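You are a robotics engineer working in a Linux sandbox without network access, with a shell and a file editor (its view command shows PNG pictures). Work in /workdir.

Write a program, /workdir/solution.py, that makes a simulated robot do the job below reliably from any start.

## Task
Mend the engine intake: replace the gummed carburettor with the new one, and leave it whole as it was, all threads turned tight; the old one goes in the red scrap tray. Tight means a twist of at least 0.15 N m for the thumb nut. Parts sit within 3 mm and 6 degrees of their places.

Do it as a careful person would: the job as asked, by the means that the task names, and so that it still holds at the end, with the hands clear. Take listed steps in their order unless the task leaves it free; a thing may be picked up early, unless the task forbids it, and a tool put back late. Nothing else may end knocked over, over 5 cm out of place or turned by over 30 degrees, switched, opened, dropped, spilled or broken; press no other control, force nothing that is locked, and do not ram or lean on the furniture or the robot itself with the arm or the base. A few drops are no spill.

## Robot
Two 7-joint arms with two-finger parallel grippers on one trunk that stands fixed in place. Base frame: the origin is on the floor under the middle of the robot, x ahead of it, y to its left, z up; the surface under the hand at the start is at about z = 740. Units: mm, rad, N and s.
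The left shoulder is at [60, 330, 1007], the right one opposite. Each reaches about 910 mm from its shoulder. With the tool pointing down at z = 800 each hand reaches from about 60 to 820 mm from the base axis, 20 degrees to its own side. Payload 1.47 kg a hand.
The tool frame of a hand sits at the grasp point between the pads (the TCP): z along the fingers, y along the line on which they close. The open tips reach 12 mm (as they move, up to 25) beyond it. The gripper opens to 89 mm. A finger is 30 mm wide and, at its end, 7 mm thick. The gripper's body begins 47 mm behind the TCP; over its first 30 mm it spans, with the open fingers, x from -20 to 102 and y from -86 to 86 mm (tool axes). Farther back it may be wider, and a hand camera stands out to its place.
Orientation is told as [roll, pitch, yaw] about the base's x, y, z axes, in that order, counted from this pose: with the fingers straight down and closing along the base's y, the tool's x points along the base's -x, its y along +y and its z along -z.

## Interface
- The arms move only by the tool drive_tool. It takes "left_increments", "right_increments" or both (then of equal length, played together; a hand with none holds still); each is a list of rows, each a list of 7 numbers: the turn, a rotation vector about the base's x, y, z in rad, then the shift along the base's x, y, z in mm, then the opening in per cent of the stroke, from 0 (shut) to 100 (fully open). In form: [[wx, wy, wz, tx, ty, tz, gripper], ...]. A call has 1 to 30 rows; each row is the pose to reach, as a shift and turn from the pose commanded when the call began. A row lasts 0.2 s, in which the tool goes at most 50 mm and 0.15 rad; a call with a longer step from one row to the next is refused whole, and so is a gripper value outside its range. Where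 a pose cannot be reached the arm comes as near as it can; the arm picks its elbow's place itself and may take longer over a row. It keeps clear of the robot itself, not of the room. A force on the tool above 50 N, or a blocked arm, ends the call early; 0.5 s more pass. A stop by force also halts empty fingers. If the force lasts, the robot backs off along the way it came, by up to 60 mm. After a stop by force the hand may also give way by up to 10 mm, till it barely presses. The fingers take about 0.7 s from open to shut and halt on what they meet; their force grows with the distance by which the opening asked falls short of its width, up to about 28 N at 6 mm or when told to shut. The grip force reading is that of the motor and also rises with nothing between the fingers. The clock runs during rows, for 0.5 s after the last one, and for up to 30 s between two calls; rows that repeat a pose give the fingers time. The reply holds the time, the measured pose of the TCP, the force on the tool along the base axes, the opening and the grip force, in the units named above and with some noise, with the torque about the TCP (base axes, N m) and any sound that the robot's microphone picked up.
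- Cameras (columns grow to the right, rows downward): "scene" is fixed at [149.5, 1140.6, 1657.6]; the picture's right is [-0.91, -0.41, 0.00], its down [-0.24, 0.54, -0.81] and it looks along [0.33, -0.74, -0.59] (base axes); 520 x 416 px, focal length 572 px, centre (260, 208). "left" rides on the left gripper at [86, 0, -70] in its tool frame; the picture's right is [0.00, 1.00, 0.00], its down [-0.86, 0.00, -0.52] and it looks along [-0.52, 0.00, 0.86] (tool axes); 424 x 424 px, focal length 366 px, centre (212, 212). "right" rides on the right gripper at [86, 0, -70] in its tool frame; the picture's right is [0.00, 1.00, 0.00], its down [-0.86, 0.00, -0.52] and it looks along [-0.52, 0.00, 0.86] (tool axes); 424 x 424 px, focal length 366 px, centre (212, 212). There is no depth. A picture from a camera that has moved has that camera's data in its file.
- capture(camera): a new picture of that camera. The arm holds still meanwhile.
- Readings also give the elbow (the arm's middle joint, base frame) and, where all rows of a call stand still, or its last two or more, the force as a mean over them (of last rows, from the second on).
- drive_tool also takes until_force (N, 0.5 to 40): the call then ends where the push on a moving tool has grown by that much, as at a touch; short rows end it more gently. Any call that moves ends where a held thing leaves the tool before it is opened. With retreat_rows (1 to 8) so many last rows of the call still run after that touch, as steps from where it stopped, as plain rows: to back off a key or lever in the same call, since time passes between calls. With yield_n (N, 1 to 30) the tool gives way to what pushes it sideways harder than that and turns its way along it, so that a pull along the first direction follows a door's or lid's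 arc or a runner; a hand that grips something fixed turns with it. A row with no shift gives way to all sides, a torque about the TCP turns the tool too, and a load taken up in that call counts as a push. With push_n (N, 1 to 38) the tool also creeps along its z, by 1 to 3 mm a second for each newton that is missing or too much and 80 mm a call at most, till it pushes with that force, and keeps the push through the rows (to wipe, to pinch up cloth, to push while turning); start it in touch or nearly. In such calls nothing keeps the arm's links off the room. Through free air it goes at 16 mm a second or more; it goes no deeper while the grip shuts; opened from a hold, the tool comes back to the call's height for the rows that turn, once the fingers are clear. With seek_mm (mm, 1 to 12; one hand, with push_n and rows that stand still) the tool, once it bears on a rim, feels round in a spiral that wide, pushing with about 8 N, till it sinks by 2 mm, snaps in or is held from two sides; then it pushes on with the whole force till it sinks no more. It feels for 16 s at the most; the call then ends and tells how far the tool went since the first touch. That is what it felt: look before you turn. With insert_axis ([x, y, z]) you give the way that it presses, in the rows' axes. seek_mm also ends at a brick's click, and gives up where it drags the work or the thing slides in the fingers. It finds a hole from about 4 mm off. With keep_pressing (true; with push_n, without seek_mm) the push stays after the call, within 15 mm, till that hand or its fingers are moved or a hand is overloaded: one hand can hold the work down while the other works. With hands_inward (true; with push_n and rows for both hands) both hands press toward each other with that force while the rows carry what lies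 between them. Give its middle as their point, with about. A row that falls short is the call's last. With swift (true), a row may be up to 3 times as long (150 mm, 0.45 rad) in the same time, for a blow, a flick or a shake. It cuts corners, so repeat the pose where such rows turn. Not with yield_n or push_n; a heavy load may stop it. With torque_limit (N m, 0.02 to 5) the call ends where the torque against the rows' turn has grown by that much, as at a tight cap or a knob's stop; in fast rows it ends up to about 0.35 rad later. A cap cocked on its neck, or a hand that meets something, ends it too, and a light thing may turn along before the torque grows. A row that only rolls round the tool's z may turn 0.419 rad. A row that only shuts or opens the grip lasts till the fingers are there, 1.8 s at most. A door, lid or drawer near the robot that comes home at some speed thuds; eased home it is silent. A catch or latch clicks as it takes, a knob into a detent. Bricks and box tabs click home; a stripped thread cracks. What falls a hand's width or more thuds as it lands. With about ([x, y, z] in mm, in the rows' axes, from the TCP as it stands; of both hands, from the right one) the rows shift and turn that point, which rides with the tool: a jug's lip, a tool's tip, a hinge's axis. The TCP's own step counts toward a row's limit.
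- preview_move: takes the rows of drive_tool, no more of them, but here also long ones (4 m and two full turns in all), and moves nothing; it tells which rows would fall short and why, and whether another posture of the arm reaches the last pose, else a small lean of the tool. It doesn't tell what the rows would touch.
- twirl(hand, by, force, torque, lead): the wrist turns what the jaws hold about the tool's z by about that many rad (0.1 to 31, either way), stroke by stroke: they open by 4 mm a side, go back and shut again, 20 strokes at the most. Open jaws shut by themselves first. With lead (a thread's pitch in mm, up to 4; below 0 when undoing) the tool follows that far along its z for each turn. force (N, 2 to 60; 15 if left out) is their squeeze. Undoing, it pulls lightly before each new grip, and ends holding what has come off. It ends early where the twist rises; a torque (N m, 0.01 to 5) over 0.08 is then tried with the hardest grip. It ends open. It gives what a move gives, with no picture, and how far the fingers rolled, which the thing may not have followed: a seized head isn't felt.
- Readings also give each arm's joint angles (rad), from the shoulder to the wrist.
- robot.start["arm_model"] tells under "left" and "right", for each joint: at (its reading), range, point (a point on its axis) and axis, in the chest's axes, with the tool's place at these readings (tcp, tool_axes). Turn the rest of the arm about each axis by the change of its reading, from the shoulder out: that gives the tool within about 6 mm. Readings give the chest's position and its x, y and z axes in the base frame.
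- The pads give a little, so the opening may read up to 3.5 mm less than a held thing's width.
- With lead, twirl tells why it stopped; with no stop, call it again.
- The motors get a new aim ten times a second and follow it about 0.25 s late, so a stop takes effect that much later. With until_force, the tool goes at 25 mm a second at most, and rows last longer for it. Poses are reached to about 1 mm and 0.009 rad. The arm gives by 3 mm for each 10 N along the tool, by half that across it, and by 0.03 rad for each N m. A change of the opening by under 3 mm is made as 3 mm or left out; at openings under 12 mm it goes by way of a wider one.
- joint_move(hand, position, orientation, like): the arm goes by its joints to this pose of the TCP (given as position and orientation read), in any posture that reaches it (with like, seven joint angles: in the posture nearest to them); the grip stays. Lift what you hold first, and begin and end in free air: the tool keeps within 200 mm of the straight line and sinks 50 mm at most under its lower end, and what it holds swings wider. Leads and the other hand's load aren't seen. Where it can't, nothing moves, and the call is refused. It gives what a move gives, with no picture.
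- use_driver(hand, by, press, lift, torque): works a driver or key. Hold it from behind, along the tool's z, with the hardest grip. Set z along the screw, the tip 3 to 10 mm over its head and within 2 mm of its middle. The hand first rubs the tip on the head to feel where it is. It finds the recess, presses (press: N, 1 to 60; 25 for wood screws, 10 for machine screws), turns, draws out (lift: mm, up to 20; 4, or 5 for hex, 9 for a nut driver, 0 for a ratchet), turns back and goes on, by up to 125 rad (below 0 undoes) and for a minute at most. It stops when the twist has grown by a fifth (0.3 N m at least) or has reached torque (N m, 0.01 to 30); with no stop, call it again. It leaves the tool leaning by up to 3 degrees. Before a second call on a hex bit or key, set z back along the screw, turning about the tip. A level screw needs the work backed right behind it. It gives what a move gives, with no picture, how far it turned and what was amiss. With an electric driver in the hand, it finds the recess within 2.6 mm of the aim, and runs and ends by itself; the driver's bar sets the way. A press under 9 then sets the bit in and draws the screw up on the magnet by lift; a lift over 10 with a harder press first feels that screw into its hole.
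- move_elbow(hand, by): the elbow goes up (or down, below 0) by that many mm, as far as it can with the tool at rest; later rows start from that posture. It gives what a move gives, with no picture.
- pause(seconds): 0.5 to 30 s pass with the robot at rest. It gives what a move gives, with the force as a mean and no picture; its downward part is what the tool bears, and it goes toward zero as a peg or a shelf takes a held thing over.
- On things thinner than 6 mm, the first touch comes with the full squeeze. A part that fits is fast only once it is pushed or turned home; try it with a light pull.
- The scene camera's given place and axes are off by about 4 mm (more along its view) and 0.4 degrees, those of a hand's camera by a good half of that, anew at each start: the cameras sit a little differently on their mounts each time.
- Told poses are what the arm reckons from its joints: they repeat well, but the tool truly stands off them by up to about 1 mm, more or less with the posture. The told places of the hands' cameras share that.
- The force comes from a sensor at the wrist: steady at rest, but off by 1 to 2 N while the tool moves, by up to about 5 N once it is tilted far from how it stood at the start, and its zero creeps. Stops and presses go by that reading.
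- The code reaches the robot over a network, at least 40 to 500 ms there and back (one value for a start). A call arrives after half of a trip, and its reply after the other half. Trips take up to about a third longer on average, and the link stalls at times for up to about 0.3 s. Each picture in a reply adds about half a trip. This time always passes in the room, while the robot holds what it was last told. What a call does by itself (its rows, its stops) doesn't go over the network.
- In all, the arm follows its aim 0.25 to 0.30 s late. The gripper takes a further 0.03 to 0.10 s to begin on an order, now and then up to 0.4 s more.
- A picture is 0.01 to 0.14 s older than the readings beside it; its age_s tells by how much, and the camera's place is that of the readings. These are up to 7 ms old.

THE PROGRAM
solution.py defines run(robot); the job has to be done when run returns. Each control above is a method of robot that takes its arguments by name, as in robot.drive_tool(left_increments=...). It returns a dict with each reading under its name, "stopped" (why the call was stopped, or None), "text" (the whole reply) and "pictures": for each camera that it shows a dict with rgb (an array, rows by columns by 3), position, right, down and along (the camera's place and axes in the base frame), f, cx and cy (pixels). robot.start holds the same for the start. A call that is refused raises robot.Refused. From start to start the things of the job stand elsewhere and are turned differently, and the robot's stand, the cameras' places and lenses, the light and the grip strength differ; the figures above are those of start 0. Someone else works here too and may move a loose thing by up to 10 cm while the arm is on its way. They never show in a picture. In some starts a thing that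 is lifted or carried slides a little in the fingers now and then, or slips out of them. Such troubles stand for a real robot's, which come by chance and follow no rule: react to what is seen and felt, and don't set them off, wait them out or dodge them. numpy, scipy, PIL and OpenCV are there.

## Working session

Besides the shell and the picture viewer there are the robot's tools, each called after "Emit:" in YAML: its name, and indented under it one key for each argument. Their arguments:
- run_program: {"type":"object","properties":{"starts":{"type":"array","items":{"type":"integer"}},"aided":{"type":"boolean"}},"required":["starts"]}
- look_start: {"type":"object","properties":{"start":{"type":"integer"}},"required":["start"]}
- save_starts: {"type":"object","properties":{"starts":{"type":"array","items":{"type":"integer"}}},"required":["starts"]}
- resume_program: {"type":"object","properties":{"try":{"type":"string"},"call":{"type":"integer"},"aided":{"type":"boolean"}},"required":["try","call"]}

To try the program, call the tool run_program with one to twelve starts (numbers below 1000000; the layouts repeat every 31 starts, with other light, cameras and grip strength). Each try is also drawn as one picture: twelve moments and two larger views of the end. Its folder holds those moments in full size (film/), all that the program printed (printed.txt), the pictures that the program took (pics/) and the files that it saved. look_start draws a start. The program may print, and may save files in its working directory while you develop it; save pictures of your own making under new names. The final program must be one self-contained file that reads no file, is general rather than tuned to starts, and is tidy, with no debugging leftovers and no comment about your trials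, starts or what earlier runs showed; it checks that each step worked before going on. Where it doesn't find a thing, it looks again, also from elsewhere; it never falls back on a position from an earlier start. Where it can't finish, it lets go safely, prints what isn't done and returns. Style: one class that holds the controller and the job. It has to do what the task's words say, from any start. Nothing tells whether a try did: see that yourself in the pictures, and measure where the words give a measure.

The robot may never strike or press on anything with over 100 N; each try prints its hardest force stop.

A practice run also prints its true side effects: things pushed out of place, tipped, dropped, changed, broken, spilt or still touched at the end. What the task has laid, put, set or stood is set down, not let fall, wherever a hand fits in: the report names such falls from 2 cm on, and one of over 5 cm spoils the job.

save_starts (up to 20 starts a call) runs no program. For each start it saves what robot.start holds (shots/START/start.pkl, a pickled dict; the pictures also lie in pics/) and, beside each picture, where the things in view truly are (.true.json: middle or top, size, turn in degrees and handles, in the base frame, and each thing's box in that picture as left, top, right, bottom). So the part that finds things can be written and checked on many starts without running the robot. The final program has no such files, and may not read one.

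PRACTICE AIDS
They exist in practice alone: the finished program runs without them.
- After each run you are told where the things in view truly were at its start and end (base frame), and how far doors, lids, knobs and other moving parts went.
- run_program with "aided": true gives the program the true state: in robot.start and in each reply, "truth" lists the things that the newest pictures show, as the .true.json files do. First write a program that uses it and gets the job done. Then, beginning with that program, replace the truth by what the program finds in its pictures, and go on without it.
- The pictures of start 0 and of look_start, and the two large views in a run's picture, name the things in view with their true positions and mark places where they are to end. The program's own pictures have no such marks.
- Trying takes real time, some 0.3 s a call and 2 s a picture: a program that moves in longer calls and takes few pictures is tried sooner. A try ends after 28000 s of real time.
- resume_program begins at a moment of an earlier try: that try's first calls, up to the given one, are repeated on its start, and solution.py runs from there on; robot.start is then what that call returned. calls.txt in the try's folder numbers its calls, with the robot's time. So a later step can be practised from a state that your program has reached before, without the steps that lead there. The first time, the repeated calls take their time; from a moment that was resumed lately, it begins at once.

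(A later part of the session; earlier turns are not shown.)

```bash
cd /workdir && sed -n 330,650p dev/parts/e_job.py
```

```text
        tool = raised(tool, max(self.table + tips_at(part.width) - tool[2, 3], 0))
        self.move(arm, raised(tool, arm.aim[2, 3] - tool[2, 3]))
        self.come_down(arm, tool, until_force=5)
        self.set_fingers(arm, 0)
        self.rest(arm)
        if abs(arm.width - part.width) > 3:
            raise RuntimeError(f"the fingers missed the {part.name}")
        arm.load, arm.grip = part, inv(part.pose) @ arm.tool
        self.lift(arm)
        return True

    def lift(self, arm):
        """Draw the held part straight up, off the studs if it is on them."""
        part = arm.load
        rise = self.engine[2, 3] + STUD_TOP + part.height + 15 - part.pose[2, 3]
        goal = raised(arm.aim, rise) if part.mounted else within_reach(arm, raised(arm.aim, 25))
        if self.move(arm, goal, until_force=20):
            raise RuntimeError(f"the {part.name} is stuck")
        part.mounted = False

    def hold_over(self, arm, place, gap):
        """Bring the held part to so many mm over a place, as it is seen to lie in the hand."""
        self.carry(arm, raised(place @ arm.grip, gap + 12))
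        self.check_grip(arm, self.look(arm))
        self.come_down(arm, raised(place @ arm.grip, gap), until_force=5)

    def set_down(self, arm, place):
        part = arm.load
        self.hold_over(arm, place, 25)
        if self.feel_down(arm, place @ arm.grip, 3) > 12:
            self.move(arm, raised(arm.aim, 25))
            raise RuntimeError(f"something is in the way of the {part.name}")
        self.let_go(arm)
        if not self.sight(part, self.look(arm), part.pose, 20):
            raise RuntimeError(f"the {part.name} doesn't stand where it was put")

    def fetch(self, part, goals):
        """Get a part into a hand that can take it to one of its goals. Returns arm and goal."""
        for _ in range(4):
            arm, goal = self.take(part, goals)
            if any(goal is each for each in goals):
                return arm, goal
            self.set_down(arm, goal)
        raise RuntimeError(f"the {part.name} can't be brought where it has to go")

    def recover(self):
        """After a mishap: put down what is held and get the hands clear."""
        for arm in self.arms:
            if arm.load and arm.load.mounted:
                self.let_go(arm)
            elif arm.load:
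                self.put_aside(arm)
            elif not arm.parked:
                self.let_go(arm)

    def put_aside(self, arm):
        part = arm.load
        obstacles = self.obstacles(but=part)
        for stops in self.free_spots(part):
            costs = [self.cost(arm, part, stop, arm.grip, obstacles)
                     + 0.1 * abs(roll_of(arm, stop @ arm.grip) - arm.roll) for stop in stops]
            if min(costs) < np.inf:
                return self.set_down(arm, stops[np.argmin(costs)])
        raise RuntimeError(f"there is no room for the {part.name}")

    # ----------------------------------------------------------------------------- the threads

    def regrip(self, arm, nut, way):
        """Grip a nut on its stud afresh, with the wrist wound back for a stroke (way 1 undoes)."""
        arm.load = None
        self.set_fingers(arm, 33)
        self.move(arm, upright(*nut.pose[:3, 3], yaw_of(arm.aim @ DOWN)) @ nut.grips[0])
        self.turn(arm, -way * ROLL - arm.side * (arm.roll + wrap(roll_of(arm, arm.aim) - arm.roll)))
        idle = arm.force, arm.twist
        self.set_fingers(arm, 0)
        if abs(arm.width - nut.width) > 3:
            raise RuntimeError(f"the fingers missed the {nut.name}")
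        arm.load, arm.grip = nut, inv(nut.pose) @ arm.tool
        return idle

    def stroke(self, arm, nut, angle, **options):
        """Turn the gripped nut and follow its thread. Returns whether the twist stopped it."""
        before = arm.roll
        stopped = self.turn(arm, angle, angle * PITCH / (2 * np.pi), **options)
        turned = arm.side * (arm.roll - before) if stopped else angle
        nut.pose = raised(nut.pose, turned * PITCH / (2 * np.pi))
        return stopped

    def threaded(self, arm, idle_force):
        """Try the gripped nut with a light pull. One that is free stays lifted."""
        self.drive(arm, [(0, 0, 0, 0, 0, 3.5)] * 3)
        if arm.force > idle_force - 2.5:
            return False
        self.move(arm, raised(arm.aim, -3.5))
        return True

    def reach_nut(self, nut, way):
        arm = self.main
        tool = rolled_to(arm, nut.pose[:3, 3] + (0, 0, nut.grips[0][2, 3]), -way * arm.side * ROLL)
        self.go_over(arm, tool)
        self.set_fingers(arm, nut.opening)
        self.come_down(arm, raised(tool, 35))
        self.come_down(arm, tool, until_force=5)

    def remove_nut(self, nut):
        arm = self.main
        if nut.mounted:
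            self.reach_nut(nut, 1)
            for _ in range(12):
                idle_force, _ = self.regrip(arm, nut, 1)
                self.stroke(arm, nut, 2 * ROLL)
                if not self.threaded(arm, idle_force):
                    break
            else:
                raise RuntimeError(f"the {nut.name} doesn't come off")
            self.lift(arm)
            self.put_aside(arm)

    def start_nut(self, nut, seat):
        """Set a nut on its stud and turn it till it has caught the thread."""
        arm = self.main
        on_tip = raised(seat, 6)
        self.fetch(nut, [on_tip])
        wound = rolled_to(arm, on_tip[:3, 3], arm.side * ROLL)
        goal = on_tip @ upright(yaw=yaw_of(wound @ DOWN) - yaw_of(on_tip @ arm.grip @ DOWN))
        self.hold_over(arm, goal, 7)
        self.settle(arm, goal @ arm.grip)
        for _ in range(3):
            self.rest(arm)
            idle_force = arm.force
            if abs(self.feel_down(arm, goal @ arm.grip, 2)) > 4:
                raise RuntimeError(f"the {nut.name} missed its stud")
            nut.pose = goal
            self.move(arm, raised(arm.aim, -1.5))
            for _ in range(2):
                self.stroke(arm, nut, -ROLL, axis=goal[:3, 3], step=0.145)
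            if self.threaded(arm, idle_force):
                nut.mounted = True
                return
            self.move(arm, raised(arm.aim, 6))
            for _ in range(2):
                self.turn(arm, ROLL, axis=goal[:3, 3], step=0.145)
        raise RuntimeError(f"the {nut.name} doesn't catch its thread")

    def screw_on(self, nut, seat):
        arm = self.main
        if nut.mounted:
            self.reach_nut(nut, -1)
        else:
            self.start_nut(nut, seat)
        for _ in range(12):
            self.regrip(arm, nut, -1)
            if self.stroke(arm, nut, -2 * ROLL, torque_limit=0.1):
                break
        for _ in range(5):
            _, idle_twist = self.regrip(arm, nut, -1)
            self.stroke(arm, nut, -2.9, step=0.1, torque_limit=TIGHT)
            self.stroke(arm, nut, -0.09, step=0.03)
            if arm.twist - idle_twist > 0.85 * TIGHT:
                break
        else:
            raise RuntimeError(f"the {nut.name} doesn't get tight")
        self.let_go(arm)
        nut.pose = seat

    # --------------------------------------------------------------------------------- the job

    def find_engine(self):
        for view in self.all_views():
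            rough, score = find_standing(view, INTAKE, self.table - TABLE_TOP, (600, 0), 650)
            if score > SURE and self.measure_engine(rough):
                for part in (self.new, self.tray):
                    if part.pose is None:
                        self.sight(part, view)
                return
        raise RuntimeError("the engine is nowhere to be seen")

    def measure_engine(self, rough):
        """Measure the intake from three sides; this also tells how the hand's camera really sits."""
        arm = self.main = min(self.arms, key=lambda each: norm(rough[:3, 3] - each.shoulder))
        views = []
        for roll in (-np.pi / 2, 0, np.pi / 2):
            tool = rolled_to(arm, rough[:3, 3] + (0, 0, 90), roll)
            self.go_over(arm, tool)
            if not views:
                rough, score = find_standing(self.look(arm), INTAKE, rough[2, 3], rough[:2, 3], 80, 5)
                if score < SURE:
                    return False
                tool[:2, 3] = rough[:2, 3]
            self.come_down(arm, within_reach(arm, tool))
            views.append(self.look(arm))
        top = self.touch_nut(arm, rough) - NUT_TOP
        rough[2, 3] = top

        def model(values):
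            engine, correction = rough @ upright(*values[:2], 0, values[2]), pose(values[3:6], values[6:])
            return [inv(view.pose @ correction) @ engine for view in views]

        values, score = fit(INTAKE, views, model, (5, 5, 0.05, 2, 2, 2, 0.004, 0.004, 0.004), 6)
        if score < SURE:
            return False
        self.engine, self.table = rough @ upright(*values[:2], 0, values[2]), top + TABLE_TOP
        correction = pose(values[3:6], values[6:])
        arm.mount = arm.mount @ correction
        for part, place in zip([*self.nuts, self.cleaner], [*self.nut_seats(), self.engine]):
            part.pose, part.mounted = place, True
        for view in views:
            view.pose = view.pose @ correction
            for part in (self.new, self.tray):
                if part.pose is None:
                    self.sight(part, view)
        return True

    def touch_nut(self, arm, engine):
        """The height of a nut's top, felt with the tips of the shut fingers."""
        tips = 24.3
        tool = rolled_to(arm, apply(engine, (STUDS[0], 0, NUT_TOP + tips)), np.pi / 2)
        self.set_fingers(arm, 0)
        self.come_down(arm, raised(tool, 25))
        if not self.move(arm, raised(tool, -20), step=1.2, until_force=3):
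            raise RuntimeError("the fingers didn't feel the intake")
        height = arm.tool[2, 3] - tips
        self.move(arm, raised(arm.aim, 30))
        self.set_fingers(arm, STROKE)
        return height

    def nut_seats(self):
        return [self.engine @ upright(x, 0, NUT_TOP) for x in STUDS]

    def find_loose_things(self):
        for part in (self.new, self.tray):
            if part.pose is None:
                self.search(part)

    def remove_cleaner(self):
        if self.cleaner.mounted:
            self.set_down(*self.take(self.cleaner, None))

    def find_old(self):
        """Note which way round the carburettor sits on the studs."""
        arm, old = self.main, self.old
        seat = raised(self.engine, CARBURETTOR_TOP)
        old.pose, old.mounted = seat, True
        for roll in (0, -np.pi / 2, np.pi / 2):
            self.go_over(arm, rolled_to(arm, seat[:3, 3], roll))
            if self.sight(old, self.look(arm), seat, 10):
                old.pose = self.seat = alike(seat, old.pose, np.pi)
                return
        raise RuntimeError("the gummed carburettor doesn't show on the engine")

    def tray_places(self):
        return [self.tray.pose @ upright(x, 0, 19, yaw) @ upright(y=9)
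                for x in (0, -20, 20) for yaw in np.arange(8) * np.pi / 4]

    def old_is_scrapped(self):
        self.search(self.tray)
        if not self.old.mounted:
            self.search(self.old)
        middle = inv(self.tray.pose) @ self.old.pose @ upright(y=-9)
        return not self.old.mounted and (abs(middle[:2, 3]) < (55, 40)).all()

    def scrap_old(self):
        for _ in range(3):
            if self.old_is_scrapped():
                return
            self.set_down(*self.fetch(self.old, self.tray_places()))
        raise RuntimeError("the gummed carburettor doesn't get into the tray")

    def mount(self, part, seat):
        """Slide a part down the studs onto its seat."""
        arm, _ = self.fetch(part, [seat])
        travel = self.engine[2, 3] + STUD_TOP + part.height - seat[2, 3]
        self.hold_over(arm, seat, travel + 4)
        tool = seat @ arm.grip
        self.settle(arm, tool)
        stopped = self.move(arm, raised(arm.aim, -12), step=1.2, until_force=4)
        for _ in range(4):
            if stopped:
                self.drive(arm, [np.zeros(6)] * 2, push_n=8, seek_mm=5)
            left = self.feel_down(arm, raised(arm.aim, tool[2, 3] - arm.aim[2, 3]), 4)
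            if left < 2.5:
                break
            stopped = True
        else:
            raise RuntimeError(f"the {part.name} doesn't go onto the studs")
        part.mounted = True
        self.let_go(arm)
        if not self.sight(part, self.look(arm), seat, 5):
            raise RuntimeError(f"the {part.name} doesn't show on its seat")

    def attempt(self, step, *arguments):
        for tries_left in reversed(range(4)):
            try:
                return step(*arguments)
            except RuntimeError as mishap:
                print(f"Trouble: {mishap}.")
                if not tries_left:
                    raise
                self.recover()

    def run(self):
        self.attempt(self.find_engine)
        self.attempt(self.find_loose_things)
        for nut in self.nuts:
            self.attempt(self.remove_nut, nut)
        self.attempt(self.remove_cleaner)
        self.attempt(self.find_old)
        self.attempt(self.scrap_old)
        self.attempt(self.mount, self.new, self.seat)
        self.attempt(self.mount, self.cleaner, self.engine)
        for nut, seat in zip(self.nuts, self.nut_seats()):
            self.attempt(self.screw_on, nut, seat)
        self.look_at_scene()


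def run(robot):
    IntakeRepair(robot).run()
```

```bash
cd /workdir && grep -v '^ *[0-9.]* #[0-9]* *\. ' runs/017_start2/log.txt | grep -v TRUE | cut -c1-150 | awk 'NR<=400' | grep -E '> (remove_nut|remove_cleaner|find_old|scrap_old|mount|screw_on|start_nut|recover|search|take|set_down|put_aside)|!!' | head -90
```

```text
  35.4 #24 > remove_nut first thumb nut
 126.8 #78  > put_aside right
 126.8 #78   > set_down right (570.0 -330.0 757.5 y0.0 t0.0)
 139.8 #88 > remove_nut second thumb nut
 232.1 #142  > put_aside right
 232.1 #142   > set_down right (400.0 -250.0 757.5 y0.0 t0.0)
 245.0 #152 > remove_cleaner
 245.0 #152  > take air cleaner None
 265.2 #165  > set_down right (490.0 90.0 783.5 y90.0 t0.0)
 277.7 #175 > find_old
 282.5 #179 > scrap_old
 282.5 #179   > search scrap tray
 289.4 #183   > take gummed carburettor [24]
 314.8 #196   > set_down right (340.0 0.0 789.5 y-60.0 t0.0)
 327.8 #206   > take gummed carburettor [24]
 353.3 #220  > set_down left (701.1 159.7 793.5 y-42.9 t0.0)
 355.6 #221     !! carry the gummed carburettor slipped out of the fingers
 355.6 #221    !! hold_over the gummed carburettor slipped out of the fingers
 355.6 #221   !! set_down the gummed carburettor slipped out of the fingers
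 355.6 #221  !! scrap_old the gummed carburettor slipped out of the fingers
 355.6 #221 > recover
 358.6 #223 > scrap_old
 358.6 #223   > search scrap tray
 366.2 #227   > search gummed carburettor
 369.3 #230   > take gummed carburettor [24]
 388.4 #242  > set_down left (703.1 134.7 793.5 y-88.1 t0.0)
 402.7 #252   > search scrap tray
 410.1 #256   > search gummed carburettor
 412.3 #259 > mount new carburettor (569.8 -120.6 865.5 y-90.1 t0.0)
 412.3 #259   > take new carburettor [(569.8 -120.6 865.5 y-90.1 t0.0)]
 434.5 #272      !! lift the new carburettor slipped out of the fingers
 434.5 #272     !! close_in the new carburettor slipped out of the fingers
 434.5 #272    !! take the new carburettor slipped out of the fingers
 434.5 #272   !! fetch the new carburettor slipped out of the fingers
 434.5 #272  !! mount the new carburettor slipped out of the fingers
 434.5 #272 > recover
 437.1 #274 > mount new carburettor (569.8 -120.6 865.5 y-90.1 t0.0)
 437.1 #274   > take new carburettor [(569.8 -120.6 865.5 y-90.1 t0.0)]
 481.4 #306 > mount air cleaner (569.8 -120.6 909.5 y89.9 t0.0)
 481.4 #306   > take air cleaner [(569.8 -120.6 909.5 y89.9 t0.0)]
 523.4 #338 > screw_on first thumb nut (569.8 -147.6 927.5 y89.9 t0.0)
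 523.4 #338  > start_nut first thumb nut (569.8 -147.6 927.5 y89.9 t0.0)
 523.4 #338    > take first thumb nut [(569.8 -147.6 933.5 y89.9 t0.0)]
```

```bash
cd /workdir && ls runs/017_start2 runs/017_start2/pics | head -30; tail -n 130 runs/017_start2/log.txt | cut -c1-210
```

```text
runs/017_start2:
calls.txt
film
film.png
log.txt
pics
printed.txt
solution.py

runs/017_start2/pics:
000_left.json
000_left.png
000_right.json
000_right.png
000_scene.json
000_scene.png
004_scene.json
004_scene.png
007_right.json
007_right.png
011_right.json
011_right.png
017_right.json
017_right.png
023_right.json
023_right.png
101_right.json
101_right.png
109_right.json
109_right.png
 623.8 #393  < regrip [-0.30,0.01]
 627.0 #394  . drive r 14 {'torque_limit': 0.1} [569.9, -147.0, 938.7] [0.001, -0.005, 1.78] F [0.1, 2.3, -0.7] T -0.09 w 24.8 q 0.002 1.702 ['stopped in row 13 (right hand): the torque grew by the amount asked
 627.0 #394  > regrip right first thumb nut -1
 628.0 #395   . drive r 1  [570.0, -147.1, 938.8] [0.001, -0.005, 1.782] F [-0.2, 0.3, -0.2] T 0.01 w 32.8 q 0.002 1.7 
 628.8 #396   . drive r 1  [569.9, -147.0, 938.7] [0.001, -0.005, 1.782] F [-0.1, 0.1, -0.2] T 0.01 w 32.8 q 0.002 1.7 
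 631.6 #397   . drive r 11  [569.7, -147.9, 938.2] [0.002, 0.0, 0.012] F [0.0, 0.3, 0.2] T 0.01 w 32.8 q 0.496 -2.705 
 632.6 #398   . drive r 1  [569.5, -147.5, 938.3] [0.003, 0.0, 0.008] F [-0.5, 0.1, 0.1] T 0.02 w 24.5 q 0.496 -2.704 
 632.6 #398  < regrip [0.20,0.01]
 638.4 #399  . drive r 29 {'torque_limit': 0.25} [569.7, -147.3, 938.1] [0.0, 0.001, -1.093] F [-1.1, 0.2, 0.4] T -0.08 w 24.5 q 0.363 -1.63 ['stopped in row 12 (right hand): the torque grew by the amount asked
 639.9 #400  . drive r 4  [569.7, -147.3, 938.1] [0.0, 0.002, -1.166] F [1.0, 0.7, 0.0] T 0.25 w 24.5 q 0.354 -1.559 
 639.9 #400  > let_go right
 640.9 #401   . drive r 1  [569.7, -147.3, 938.2] [0.0, 0.002, -1.176] F [-0.4, 0.0, 0.4] T 0.02 w 43.2 q 0.354 -1.55 
 642.1 #402   . drive r 3  [569.8, -147.6, 1008.7] [0.001, 0.002, -1.176] F [-0.1, 0.6, -0.3] T 0.01 w 43.2 q 0.361 -1.564 
 642.1 #402 > screw_on second thumb nut (569.9 -93.6 927.5 y89.9 t0.0)
 642.1 #402  > start_nut second thumb nut (569.9 -93.6 927.5 y89.9 t0.0)
 642.1 #402   > fetch second thumb nut [(569.9 -93.6 933.5 y89.9 t0.0)]
 642.1 #402    > take second thumb nut [(569.9 -93.6 933.5 y89.9 t0.0)]
 642.1 #402     > plan second thumb nut [(569.9 -93.6 933.5 y89.9 t0.0)]
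 642.1 #402     < plan [right,(0.0 0.0 11.0 y120.0 t0.0),(569.9 -93.6 933.5 y89.9 t0.0)]
 642.9 #403     . drive r 1  [569.2, -147.4, 1038.4] [0.0, 0.002, -1.176] F [0.0, 0.2, -0.3] T 0.01 w 43.2 q 0.363 -1.566 
 646.9 #404     . joint r 0  [400.2, -251.2, 1039.7] [0.0, -0.002, 2.096] F [0.0, 0.3, 0.2] T 0.0 w 43.2 q 0.019 1.264 
 647.7 #405     . drive r 1  [400.2, -251.3, 1039.9] [0.0, -0.002, 2.098] F [-0.1, 0.4, 0.2] T 0.01 w 43.2 q 0.019 1.262 
 648.8 #406     . pause r 0  [400.2, -251.3, 1039.9] [0.0, -0.002, 2.098] F [-0.1, 0.2, 0.2] T 0.01 w 43.2 q 0.019 1.262 
 648.8 #407     capture right 46
 648.8 #407        TRUE air cleaner cover [571.0, -120.0, 891.0] -90.0 0
 648.8 #407        TRUE thumb nut [570.0, -147.0, 919.0] 97.0 0
 648.8 #407     > sight second thumb nut view (400.0 -251.1 757.5 y0.1 t0.0) 150
 648.8 #407       ~ find_standing (400.5 -249.7 758.2 y0.0 t0.0) 0.61 0.1s
 648.8 #407     < sight True (400.5 -249.7 757.5 y0.1 t0.0)
 648.8 #407     > close_in right second thumb nut (0.0 0.0 11.0 y120.0 t0.0) (400.0 -251.1 757.5 y0.1 t0.0)
 651.6 #408      . drive r 10  [400.5, -249.3, 813.9] [0.0, -0.002, 2.098] F [0.0, 0.1, 0.3] T 0.01 w 43.5 q 0.047 1.267 
 652.7 #409      . pause r 0  [400.4, -249.3, 814.1] [0.0, -0.002, 2.098] F [0.1, -0.1, 0.1] T 0.01 w 43.2 q 0.047 1.267 
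 652.7 #410      capture right 47
 652.7 #410      > sight second thumb nut view (400.5 -249.7 757.5 y0.1 t0.0) 10
 652.7 #410        ~ find_standing (400.8 -251.9 758.7 y-0.0 t0.0) 0.72 0.1s
 652.7 #410      < sight True (400.8 -251.9 757.5 y0.1 t0.0)
 653.8 #411      . drive r 1  [401.0, -251.5, 813.1] [0.0, -0.002, 2.098] F [-0.1, -0.2, -0.3] T 0.01 w 43.2 q 0.044 1.26 
 656.2 #412      . drive r 2 {'until_force': 5} [401.1, -252.0, 768.1] [0.0, -0.002, 2.098] F [-0.2, 0.1, 0.0] T 0.01 w 43.2 q 0.044 1.267 
 657.4 #413      . drive r 1  [400.8, -252.3, 769.1] [0.0, -0.002, 2.098] F [-0.2, 0.1, 0.0] T 0.02 w 24.8 q 0.044 1.267 
 658.5 #414      . pause r 0  [400.9, -252.3, 769.1] [0.0, -0.002, 2.098] F [-0.2, 0.0, 0.1] T 0.02 w 24.8 q 0.044 1.267 
 658.5 #414      > lift right
 660.1 #415       . drive r 2 {'until_force': 20} [400.8, -251.6, 793.8] [0.0, -0.002, 2.098] F [0.2, 0.1, -0.1] T 0.01 w 24.8 q 0.045 1.264 
 660.1 #415     < close_in True
 660.1 #415    < take [right,(569.9 -93.6 933.5 y89.9 t0.0)]
 660.1 #415   < fetch [right,(569.9 -93.6 933.5 y89.9 t0.0)]
 660.1 #415   > hold_over right (569.9 -93.6 933.5 y-114.7 t0.0) 7
 660.1 #415    > carry right (569.5 -93.4 964.1 y5.3 t0.1)
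 665.0 #416     . drive r 20  [488.4, -170.0, 911.2] [0.0, -0.002, -1.983] F [-0.1, 0.3, 0.1] T 0.02 w 24.8 q 0.04 -0.801 
 669.2 #417     . drive r 18  [569.5, -93.8, 963.6] [0.0, 0.0, 0.089] F [-0.2, -0.1, 0.0] T 0.01 w 24.8 q 0.159 -2.761 
 670.2 #418    . pause r 0  [569.6, -93.9, 964.1] [0.0, -0.002, 0.088] F [-0.1, -0.1, 0.1] T 0.01 w 24.8 q 0.159 -2.759 
 670.2 #419    capture right 48
 670.2 #419       TRUE thumb nut [571.0, -93.0, 945.0] -172.0 0
 670.2 #419    > check_grip right view
 670.2 #419      ~ find_held (570.0 -93.6 953.1 y-117.9 t0.0) 0.88 0.0s
 670.2 #419    < check_grip grip (0.5 -0.2 11.0 y123.0 t0.1) part (570.0 -93.6 953.1 y-117.9 t0.0)
 671.6 #420    . drive r 1 {'until_force': 5} [569.9, -93.8, 952.1] [0.0, -0.002, 0.143] F [-0.2, 0.2, -0.1] T 0.01 w 24.8 q 0.166 -2.812 
 671.6 #420   > settle right (569.5 -93.9 944.5 y8.2 t0.1)
 672.6 #421   . pause r 0  [569.7, -93.9, 951.8] [0.0, -0.002, 0.143] F [-0.1, 0.4, -0.1] T 0.01 w 24.8 q 0.166 -2.812 
 672.6 #421   > feel_down right (569.5 -93.9 944.5 y8.2 t0.1) 2
 673.5 #422    . drive r 1 {'until_force': 5} [569.8, -93.8, 950.4] [0.0, -0.002, 0.143] F [-0.4, 0.4, -0.4] T 0.01 w 24.8 q 0.166 -2.812 
 675.3 #423    . drive r 14 {'until_force': 2} [569.2, -93.4, 944.7] [-0.002, -0.002, 0.143] F [-0.5, 0.2, -0.2] T 0.03 w 24.8 q 0.168 -2.81 ["stopped in row 6 (right hand): the force on the tool changed by as 
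 675.3 #423   < feel_down 0.21
 676.1 #424   . drive r 1  [569.3, -93.4, 944.7] [-0.002, -0.002, 0.143] F [-2.5, 0.6, 1.8] T 0.01 w 24.8 q 0.168 -2.808 
 680.7 #425   . drive r 20  [570.5, -93.1, 944.2] [0.002, 0.001, -2.658] F [-3.2, 1.6, 2.8] T 0.04 w 24.8 q -0.134 -0.08 
 685.4 #426   . drive r 20  [569.3, -94.1, 944.0] [-0.002, -0.005, 0.822] F [-2.7, 1.7, 3.1] T 0.04 w 24.8 q -0.56 2.611 
 685.4 #426   > threaded right -0.10
 686.5 #427    . drive r 3  [569.3, -94.1, 944.0] [-0.004, -0.005, 0.825] F [-1.0, 2.9, -3.1] T 0.0 w 24.8 q -0.559 2.611 
 687.4 #428    . drive r 1  [569.3, -94.1, 944.0] [-0.004, -0.005, 0.825] F [-3.7, 1.7, 1.5] T 0.0 w 24.8 q -0.559 2.609 
 687.4 #428   < threaded True
 687.4 #428  > regrip right second thumb nut -1
 688.8 #429   . drive r 1  [569.3, -94.1, 944.1] [-0.004, -0.007, 0.826] F [-0.1, 0.5, -0.1] T 0.01 w 32.8 q -0.559 2.611 
 689.6 #430   . drive r 1  [570.8, -94.3, 943.6] [0.005, 0.004, 0.826] F [0.0, 0.4, 0.0] T 0.01 w 32.8 q -0.555 2.604 
 693.1 #431   . drive r 14  [570.4, -94.2, 943.8] [0.003, -0.002, 0.094] F [-0.3, 0.5, 0.0] T 0.02 w 32.8 q 0.194 -2.759 
 694.1 #432   . drive r 1  [570.4, -93.3, 943.9] [0.005, -0.003, 0.098] F [0.2, 2.9, 0.4] T 0.04 w 24.0 q 0.194 -2.761 
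 694.1 #432  < regrip [0.00,0.02]
 697.5 #433  . drive r 14 {'torque_limit': 0.1} [570.2, -93.3, 943.1] [0.006, -0.002, 0.773] F [-0.4, 3.8, -0.3] T 0.02 w 24.0 q -0.552 2.656 
 697.5 #433  > regrip right second thumb nut -1
 698.5 #434   . drive r 1  [570.4, -94.9, 943.0] [0.006, -0.002, 0.773] F [-0.1, 0.1, 0.3] T 0.01 w 33.2 q -0.552 2.655 
 699.3 #435   . drive r 1  [570.3, -94.7, 943.0] [0.006, -0.002, 0.773] F [-0.1, 0.1, 0.2] T 0.01 w 33.2 q -0.55 2.655 
 702.8 #436   . drive r 14  [570.0, -93.1, 942.9] [0.005, -0.002, 0.1] F [-0.2, 0.3, 0.1] T 0.01 w 33.2 q 0.202 -2.761 
 704.0 #437   . drive r 1  [570.4, -93.5, 943.0] [0.005, -0.002, 0.098] F [0.4, 1.5, 0.2] T 0.04 w 24.8 q 0.201 -2.761 
 704.0 #437  < regrip [0.10,0.01]
 707.4 #438  . drive r 14 {'torque_limit': 0.1} [570.3, -93.2, 942.2] [0.004, -0.005, 0.775] F [-0.5, 3.5, 0.3] T 0.02 w 24.8 q -0.548 2.658 
 707.4 #438  > regrip right second thumb nut -1
 708.4 #439   . drive r 1  [570.7, -94.1, 942.2] [0.004, 0.004, 0.773] F [0.1, 0.3, 0.0] T 0.02 w 32.8 q -0.548 2.658 
 709.2 #440   . drive r 1  [570.6, -94.0, 942.2] [0.004, 0.004, 0.773] F [0.1, 0.2, 0.0] T 0.02 w 32.8 q -0.546 2.658 
 712.6 #441   . drive r 14  [570.6, -93.6, 941.7] [0.005, -0.002, 0.096] F [-0.4, 0.5, 0.2] T 0.01 w 32.8 q 0.209 -2.756 
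 713.8 #442   . drive r 1  [570.8, -93.5, 941.9] [0.005, -0.002, 0.093] F [-0.1, 1.4, 0.0] T 0.01 w 24.8 q 0.208 -2.754 
 713.8 #442  < regrip [0.20,0.01]
 717.3 #443  . drive r 14 {'torque_limit': 0.1} [570.5, -93.0, 941.0] [0.002, 0.0, 0.77] F [0.2, 3.6, 0.0] T 0.03 w 24.8 q -0.534 2.667 
 717.3 #443  > regrip right second thumb nut -1
 718.3 #444   . drive r 1  [570.5, -94.8, 941.1] [0.002, -0.002, 0.775] F [0.1, 0.1, -0.2] T 0.02 w 32.8 q -0.532 2.662 
 719.1 #445   . drive r 1  [570.5, -94.7, 941.1] [0.002, -0.002, 0.775] F [0.0, 0.0, -0.1] T 0.02 w 32.8 q -0.532 2.662 
 722.5 #446   . drive r 14  [570.4, -94.7, 941.3] [0.003, -0.003, 0.098] F [0.2, 0.4, 0.2] T 0.01 w 32.8 q 0.222 -2.754 
 723.5 #447   . drive r 1  [570.0, -93.6, 941.1] [0.002, -0.002, 0.096] F [-1.9, 2.4, 0.2] T 0.03 w 24.5 q 0.222 -2.752 
 723.5 #447  < regrip [0.20,0.01]
 727.7 #448  . drive r 14 {'torque_limit': 0.1} [569.9, -93.8, 940.4] [0.005, 0.0, 0.77] F [-1.9, 2.5, 0.0] T 0.03 w 24.5 q -0.529 2.667 
 727.7 #448  > regrip right second thumb nut -1
 728.7 #449   . drive r 1  [570.9, -94.5, 940.2] [0.005, 0.0, 0.777] F [-0.1, 0.4, -0.3] T 0.02 w 33.7 q -0.527 2.658 
 729.5 #450   . drive r 1  [570.7, -94.3, 940.2] [0.005, 0.0, 0.777] F [-0.2, 0.4, -0.2] T 0.02 w 33.7 q -0.525 2.656 
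 733.0 #451   . drive r 14  [570.1, -93.2, 939.6] [0.0, -0.002, 0.099] F [0.0, 0.2, 0.3] T 0.01 w 33.7 q 0.178 -2.763 
 734.0 #452   . drive r 1  [570.1, -93.4, 940.0] [0.002, -0.002, 0.096] F [-0.3, 1.5, 0.2] T 0.03 w 24.8 q 0.178 -2.763 
 734.0 #452  < regrip [0.30,0.01]
 737.4 #453  . drive r 14 {'torque_limit': 0.1} [570.1, -93.3, 939.2] [0.002, 0.0, 0.776] F [-3.2, 2.5, 0.0] T 0.03 w 24.8 q -0.559 2.653 
 737.4 #453  > regrip right second thumb nut -1
 738.4 #454   . drive r 1  [571.0, -94.4, 939.0] [0.001, 0.0, 0.773] F [0.0, 0.4, -0.2] T 0.01 w 33.7 q -0.559 2.655 
 739.2 #455   . drive r 1  [570.8, -94.2, 939.1] [0.002, 0.0, 0.775] F [0.1, 0.4, -0.2] T 0.02 w 33.7 q -0.559 2.653 
 742.6 #456   . drive r 14  [570.0, -94.1, 939.4] [0.0, -0.002, 0.1] F [-0.3, 0.6, -0.1] T 0.01 w 33.7 q 0.199 -2.759 
 743.6 #457   . drive r 1  [570.1, -93.6, 939.6] [0.002, -0.004, 0.098] F [-0.1, 2.1, 0.1] T 0.04 w 24.8 q 0.199 -2.758 
 743.6 #457  < regrip [-0.10,0.01]
 746.9 #458  . drive r 14 {'torque_limit': 0.1} [570.1, -93.3, 938.6] [0.002, -0.002, 1.561] F [-2.4, 2.0, -0.3] T -0.06 w 24.8 q -0.435 1.902 ['stopped in row 14 (right hand): the torque grew by the amount ask
 746.9 #458  > regrip right second thumb nut -1
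 747.9 #459   . drive r 1  [570.2, -93.4, 938.7] [0.002, -0.003, 1.571] F [-0.2, 0.4, 0.0] T 0.02 w 32.8 q -0.433 1.894 
 748.8 #460   . drive r 1  [570.1, -93.3, 938.6] [0.002, -0.003, 1.571] F [-0.2, 0.4, 0.1] T 0.02 w 32.8 q -0.433 1.894 
 751.8 #461   . drive r 12  [569.7, -93.1, 938.2] [0.002, 0.0, 0.107] F [-0.2, 0.5, 0.0] T 0.01 w 32.8 q 0.199 -2.766 
 752.8 #462   . drive r 1  [569.7, -93.4, 938.7] [0.002, 0.0, 0.105] F [-0.6, 0.3, -0.1] T 0.04 w 24.8 q 0.199 -2.766 
 752.8 #462  < regrip [0.00,0.01]
 758.7 #463  . drive r 29 {'torque_limit': 0.25} [569.8, -93.4, 938.5] [0.002, -0.004, -1.068] F [0.7, 0.9, 0.0] T -0.13 w 24.8 q 0.07 -1.618 ['stopped in row 13 (right hand): the torque grew by the amount aske
 760.1 #464  . drive r 4  [569.8, -93.4, 938.5] [0.0, -0.005, -1.142] F [-0.1, 0.0, 0.0] T 0.23 w 24.8 q 0.061 -1.546 
 760.1 #464  > let_go right
 761.1 #465   . drive r 1  [569.8, -93.3, 938.5] [0.0, -0.005, -1.152] F [-0.1, 0.6, 0.0] T 0.01 w 43.5 q 0.059 -1.538 
 762.3 #466   . drive r 3  [569.7, -93.8, 1008.0] [0.0, -0.005, -1.152] F [0.2, 1.0, -0.4] T 0.02 w 43.5 q 0.068 -1.539 
 762.3 #466 > look_at_scene
 763.1 #467  . drive r 1  [569.7, -93.6, 1038.7] [-0.002, -0.005, -1.152] F [0.0, 0.4, -1.0] T 0.01 w 43.5 q 0.072 -1.539 
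 765.5 #468  . joint r 0  [249.6, -480.2, 1128.9] [0.0, 0.002, -1.199] F [0.0, 0.5, -0.2] T 0.02 w 43.5 q -0.023 -2.588 
 765.5 #469  capture scene 49
 765.5 #469     TRUE heat insulator [571.0, -120.0, 809.0] -90.0 0
 765.5 #469     TRUE air cleaner cover [571.0, -120.0, 890.0] -90.0 0
 765.5 #469     TRUE thumb nut [570.0, -93.0, 919.0] 77.0 0
 765.5 #469 < look_at_scene view
```

```bash
cd /workdir && grep -n -B8 -A6 'slipped' runs/017_start8/log.txt | head -60 | cut -c1-220; echo ------; grep -n -B10 -A3 'slipped' runs/017_start9/log.txt | head -50 | cut -c1-220; echo -----;  grep -n -B10 -A1 'slipped' runs/017_start2/log.txt | grep -v '!!' | cut -c1-220
```

```text
562- 455.7 #274       . drive l 2 {'until_force': 20} [379.6, 27.6, 793.4] [0.0, 0.002, 1.573] F [0.2, -0.6, -0.4] T -0.01 w 24.9 q 0.016 -0.81 
563- 455.7 #274     < close_in True
564- 455.7 #274    < take [left,(570.4 53.0 934.0 y90.2 t0.0)]
565- 455.7 #274   < fetch [left,(570.4 53.0 934.0 y90.2 t0.0)]
566- 455.7 #274   > hold_over left (570.4 53.0 934.0 y-138.1 t0.0) 7
567- 455.7 #274    > carry left (570.3 53.0 964.0 y-48.1 t0.1)
568- 460.4 #275     . drive l 20  [494.7, 43.1, 907.4] [0.0, -0.002, -2.389] F [0.4, -0.3, -0.2] T -0.01 w 24.9 q -0.199 1.293 
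569- 461.9 #276     . drive l 14  [516.1, 46.0, 954.4] [0.0, 0.003, -1.934] F [-0.2, -0.1, -0.4] T 0.01 w 0.0 q -0.244 1.723 ['heard: thud, thud', 'stopped in row 5 (left hand): the held thing left the tool; the commande
570: 461.9 #276     !! carry the first thumb nut slipped out of the fingers
571: 461.9 #276    !! hold_over the first thumb nut slipped out of the fingers
572: 461.9 #276   !! start_nut the first thumb nut slipped out of the fingers
573: 461.9 #276  !! screw_on the first thumb nut slipped out of the fingers
574- 461.9 #276 > recover
575- 461.9 #276  > let_go left
576- 463.4 #277   . drive l 1  [516.2, 46.3, 954.2] [0.0, 0.003, -1.934] F [0.1, -0.4, 0.2] T -0.01 w 88.9 q -0.244 1.724 ['heard: thud']
577- 464.7 #278   . drive l 3  [516.1, 46.0, 1023.9] [0.002, 0.003, -1.932] F [0.0, -0.2, -0.5] T 0.0 w 88.9 q -0.241 1.733 
578- 464.7 #278 > screw_on first thumb nut (570.4 53.0 928.0 y90.2 t0.0)
579- 464.7 #278  > start_nut first thumb nut (570.4 53.0 928.0 y90.2 t0.0)
------
574- 444.0 #277     . drive r 1  [408.4, 179.3, 799.6] [-0.002, 0.0, -0.532] F [0.7, 0.9, 0.6] T 0.01 w 72.0 q 0.0 -1.637 
575- 445.1 #278     . pause r 0  [408.4, 179.3, 799.6] [-0.002, 0.0, -0.532] F [0.7, 0.9, 0.6] T 0.01 w 72.0 q 0.0 -1.637 
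576- 445.1 #278     > lift right
577- 446.7 #279      . drive r 2 {'until_force': 20} [408.4, 179.4, 824.2] [-0.002, 0.002, -0.532] F [0.7, 0.2, -1.5] T 0.01 w 72.0 q 0.005 -1.635 
578- 446.7 #279    < close_in True
579- 446.7 #279   < take [right,(570.0 -20.1 866.4 y-90.2 t0.0)]
580- 446.7 #279  < fetch [right,(570.0 -20.1 866.4 y-90.2 t0.0)]
581- 446.7 #279  > hold_over right (570.0 -20.1 866.4 y-90.2 t0.0) 105.50
582- 446.7 #279   > carry right (569.6 -19.8 993.1 y180.0 t0.1)
583- 449.7 #280    . drive r 20  [487.5, 81.3, 915.0] [0.0, 0.0, -1.819] F [0.9, 0.3, 0.1] T 0.0 w 0.0 q -0.276 -0.644 ['stopped in row 12 (right hand): the held thing left the tool; the commanded pose is now the measure
584: 449.7 #280    !! carry the new carburettor slipped out of the fingers
585: 449.7 #280   !! hold_over the new carburettor slipped out of the fingers
586: 449.7 #280  !! mount the new carburettor slipped out of the fingers
587- 449.7 #280 > recover
588- 449.7 #280  > let_go right
589- 451.1 #281   . drive r 1  [487.4, 81.6, 915.3] [0.0, 0.0, -1.819] F [0.7, 0.5, 0.3] T 0.0 w 88.7 q -0.276 -0.644 
-----
429- 351.7 #219     . pause l 0  [336.0, 0.4, 798.5] [-0.004, 0.004, -2.616] F [0.2, -0.5, 0.0] T -0.02 w 72.1 q 0.037 1.414 
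430- 351.7 #219     > lift left
431- 353.3 #220      . drive l 2 {'until_force': 20} [336.5, 0.4, 824.2] [-0.004, 0.004, -2.616] F [-0.1, -0.4, -2.0] T -0.01 w 72.1 q 0.04 1.41 
432- 353.3 #220    < close_in True
433- 353.3 #220   < take [left,(701.1 159.7 793.5 y-42.9 t0.0)]
434- 353.3 #220  < fetch [left,(701.1 159.7 793.5 y-42.9 t0.0)]
435- 353.3 #220  > set_down left (701.1 159.7 793.5 y-42.9 t0.0)
436- 353.3 #220   > hold_over left (701.1 159.7 793.5 y-42.9 t0.0) 25
437- 353.3 #220    > carry left (700.9 159.8 839.5 y-132.8 t0.3)
438- 355.6 #221     . drive l 19  [475.3, 61.1, 860.3] [-0.002, -0.002, -2.508] F [-0.1, -0.4, 0.0] T -0.01 w 0.0 q -0.079 1.19 ['stopped in row 9 (left hand): the held thing left the tool; the commanded pose is now the 
443- 355.6 #221 > recover
--
564- 426.6 #267     capture right 31
565- 426.6 #267     > sight new carburettor view (445.8 -103.8 789.5 y171.9 t0.0) 10
566- 426.6 #267       ~ find_standing (444.6 -104.4 789.3 y172.2 t0.0) 0.66 0.1s
567- 426.6 #267     < sight True (444.6 -104.4 789.5 y172.2 t0.0)
568- 427.7 #268     . drive r 1  [444.8, -104.7, 843.7] [0.0, 0.0, 1.431] F [0.2, 0.5, -0.1] T 0.01 w 85.2 q 0.108 2.253 
569- 430.2 #269     . drive r 2 {'until_force': 5} [444.9, -103.9, 798.7] [0.0, 0.0, 1.431] F [0.2, 0.7, -0.1] T 0.01 w 85.2 q 0.016 2.244 
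570- 432.0 #270     . drive r 1  [444.9, -103.8, 798.8] [0.0, 0.0, 1.431] F [0.2, 0.6, -0.2] T 0.01 w 72.1 q 0.016 2.244 
571- 433.1 #271     . pause r 0  [444.9, -103.8, 798.8] [0.0, 0.0, 1.431] F [0.3, 0.5, -0.1] T 0.01 w 72.1 q 0.016 2.244 
572- 433.1 #271     > lift right
573- 434.5 #272      . drive r 2 {'until_force': 20} [444.5, -104.0, 822.0] [-0.002, -0.002, 1.431] F [-0.3, 0.5, -0.1] T 0.0 w 17.2 q 0.017 2.244 ['stopped in row 2 (right hand): the held thing left the tool; the comman
579- 434.5 #272 > recover
```

```bash
cd /workdir && grep -n 'air cleaner' runs/017_start1/log.txt | cut -c1-160 | head -60; cat runs/017_start1/printed.txt
```

```text
9:   5.5 #3      TRUE air cleaner cover [670.0, -220.0, 891.0] -90.0 0
284: 275.6 #152  > take air cleaner None
285: 275.6 #152   > plan air cleaner None
292: 282.7 #157   > sight air cleaner view (669.5 -218.8 910.7 y90.0 t0.0) 20
295: 282.7 #157   > close_in right air cleaner (0.0 0.0 -26.5 y180.0 t0.0) (669.5 -218.8 910.7 y90.0 t0.0)
299: 286.1 #160    > sight air cleaner view (669.2 -219.3 910.7 y90.4 t0.0) 10
317: 303.0 #168       TRUE air cleaner cover [489.0, -301.0, 802.0] -90.0 0
333: 311.7 #175      TRUE air cleaner cover [491.0, -301.0, 765.0] -89.0 0
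334: 311.7 #175   > sight air cleaner view (490.2 -300.3 788.0 y90.0 t0.1) 20
567: 477.2 #274 > mount air cleaner (669.5 -218.8 910.7 y90.0 t0.0)
568: 477.2 #274  > fetch air cleaner [(669.5 -218.8 910.7 y90.0 t0.0)]
569: 477.2 #274   > take air cleaner [(669.5 -218.8 910.7 y90.0 t0.0)]
570: 477.2 #274    > plan air cleaner [(669.5 -218.8 910.7 y90.0 t0.0)]
577: 484.4 #279    > sight air cleaner view (490.5 -300.5 784.7 y90.6 t0.0) 150
580: 484.4 #279    > close_in right air cleaner (0.0 0.0 -26.5 y180.0 t0.0) (490.5 -300.5 784.7 y90.6 t0.0)
584: 488.8 #282     > sight air cleaner view (489.9 -300.8 784.7 y90.5 t0.0) 10
604: 504.4 #290      TRUE air cleaner cover [670.0, -220.0, 954.0] -90.0 0
621: 519.0 #298     TRUE air cleaner cover [665.0, -220.0, 869.0] -90.0 17
622: 519.0 #298  > sight air cleaner view (669.5 -218.8 910.7 y90.0 t0.0) 5
625: 519.0 #298  !! mount the air cleaner doesn't show on its seat
630: 522.2 #300 > mount air cleaner (669.5 -218.8 910.7 y90.0 t0.0)
631: 522.2 #300  > fetch air cleaner [(669.5 -218.8 910.7 y90.0 t0.0)]
632: 522.2 #300   > take air cleaner [(669.5 -218.8 910.7 y90.0 t0.0)]
633: 522.2 #300    > plan air cleaner [(669.5 -218.8 910.7 y90.0 t0.0)]
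640: 526.8 #305    > sight air cleaner view (669.5 -219.1 900.5 y90.3 t0.1) 20
643: 526.8 #305    > search air cleaner
649: 531.0 #308     > sight air cleaner view
656: 533.3 #310     > sight air cleaner view
664: 537.7 #313     > sight air cleaner view
672: 541.3 #316     > sight air cleaner view
680: 545.0 #319     > sight air cleaner view
688: 548.3 #322     > sight air cleaner view
697: 555.3 #326     > sight air cleaner view
705: 558.5 #329     > sight air cleaner view
713: 562.4 #332     > sight air cleaner view
721: 566.7 #335     > sight air cleaner view
724: 566.7 #335     !! search the air cleaner is nowhere to be seen
725: 566.7 #335    !! take the air cleaner is nowhere to be seen
726: 566.7 #335   !! fetch the air cleaner is nowhere to be seen
727: 566.7 #335  !! mount the air cleaner is nowhere to be seen
732: 570.6 #337 > mount air cleaner (669.5 -218.8 910.7 y90.0 t0.0)
733: 570.6 #337  > fetch air cleaner [(669.5 -218.8 910.7 y90.0 t0.0)]
734: 570.6 #337   > take air cleaner [(669.5 -218.8 910.7 y90.0 t0.0)]
735: 570.6 #337    > plan air cleaner [(669.5 -218.8 910.7 y90.0 t0.0)]
741: 575.4 #341    > sight air cleaner view (669.5 -219.1 900.5 y90.3 t0.1) 20
744: 575.4 #341    > search air cleaner
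750: 579.7 #344     > sight air cleaner view
757: 582.1 #346     > sight air cleaner view
765: 586.7 #349     > sight air cleaner view
773: 590.3 #352     > sight air cleaner view
781: 594.9 #355     > sight air cleaner view
789: 599.0 #358     > sight air cleaner view
798: 605.4 #362     > sight air cleaner view
806: 608.6 #365     > sight air cleaner view
814: 612.8 #368     > sight air cleaner view
822: 616.2 #371     > sight air cleaner view
825: 616.2 #371     !! search the air cleaner is nowhere to be seen
826: 616.2 #371    !! take the air cleaner is nowhere to be seen
827: 616.2 #371   !! fetch the air cleaner is nowhere to be seen
828: 616.2 #371  !! mount the air cleaner is nowhere to be seen
Trouble: the air cleaner doesn't show on its seat.
Trouble: the air cleaner is nowhere to be seen.
Trouble: the air cleaner is nowhere to be seen.
Trouble: the air cleaner is nowhere to be seen.
take
    self.search(part)
    ~~~~~~~~~~~^^^^^^
  File "solution.py", line 1149, in f
    try: r=fn(self,*a,**k)
           ~~^^^^^^^^^^^^^
  File "solution.py", line 687, in search
    raise RuntimeError(f"the {part.name} is nowhere to be seen")
RuntimeError: the air cleaner is nowhere to be seen

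t=667 engine (669.5 -218.8 910.7 y90.0 t0.0)
```

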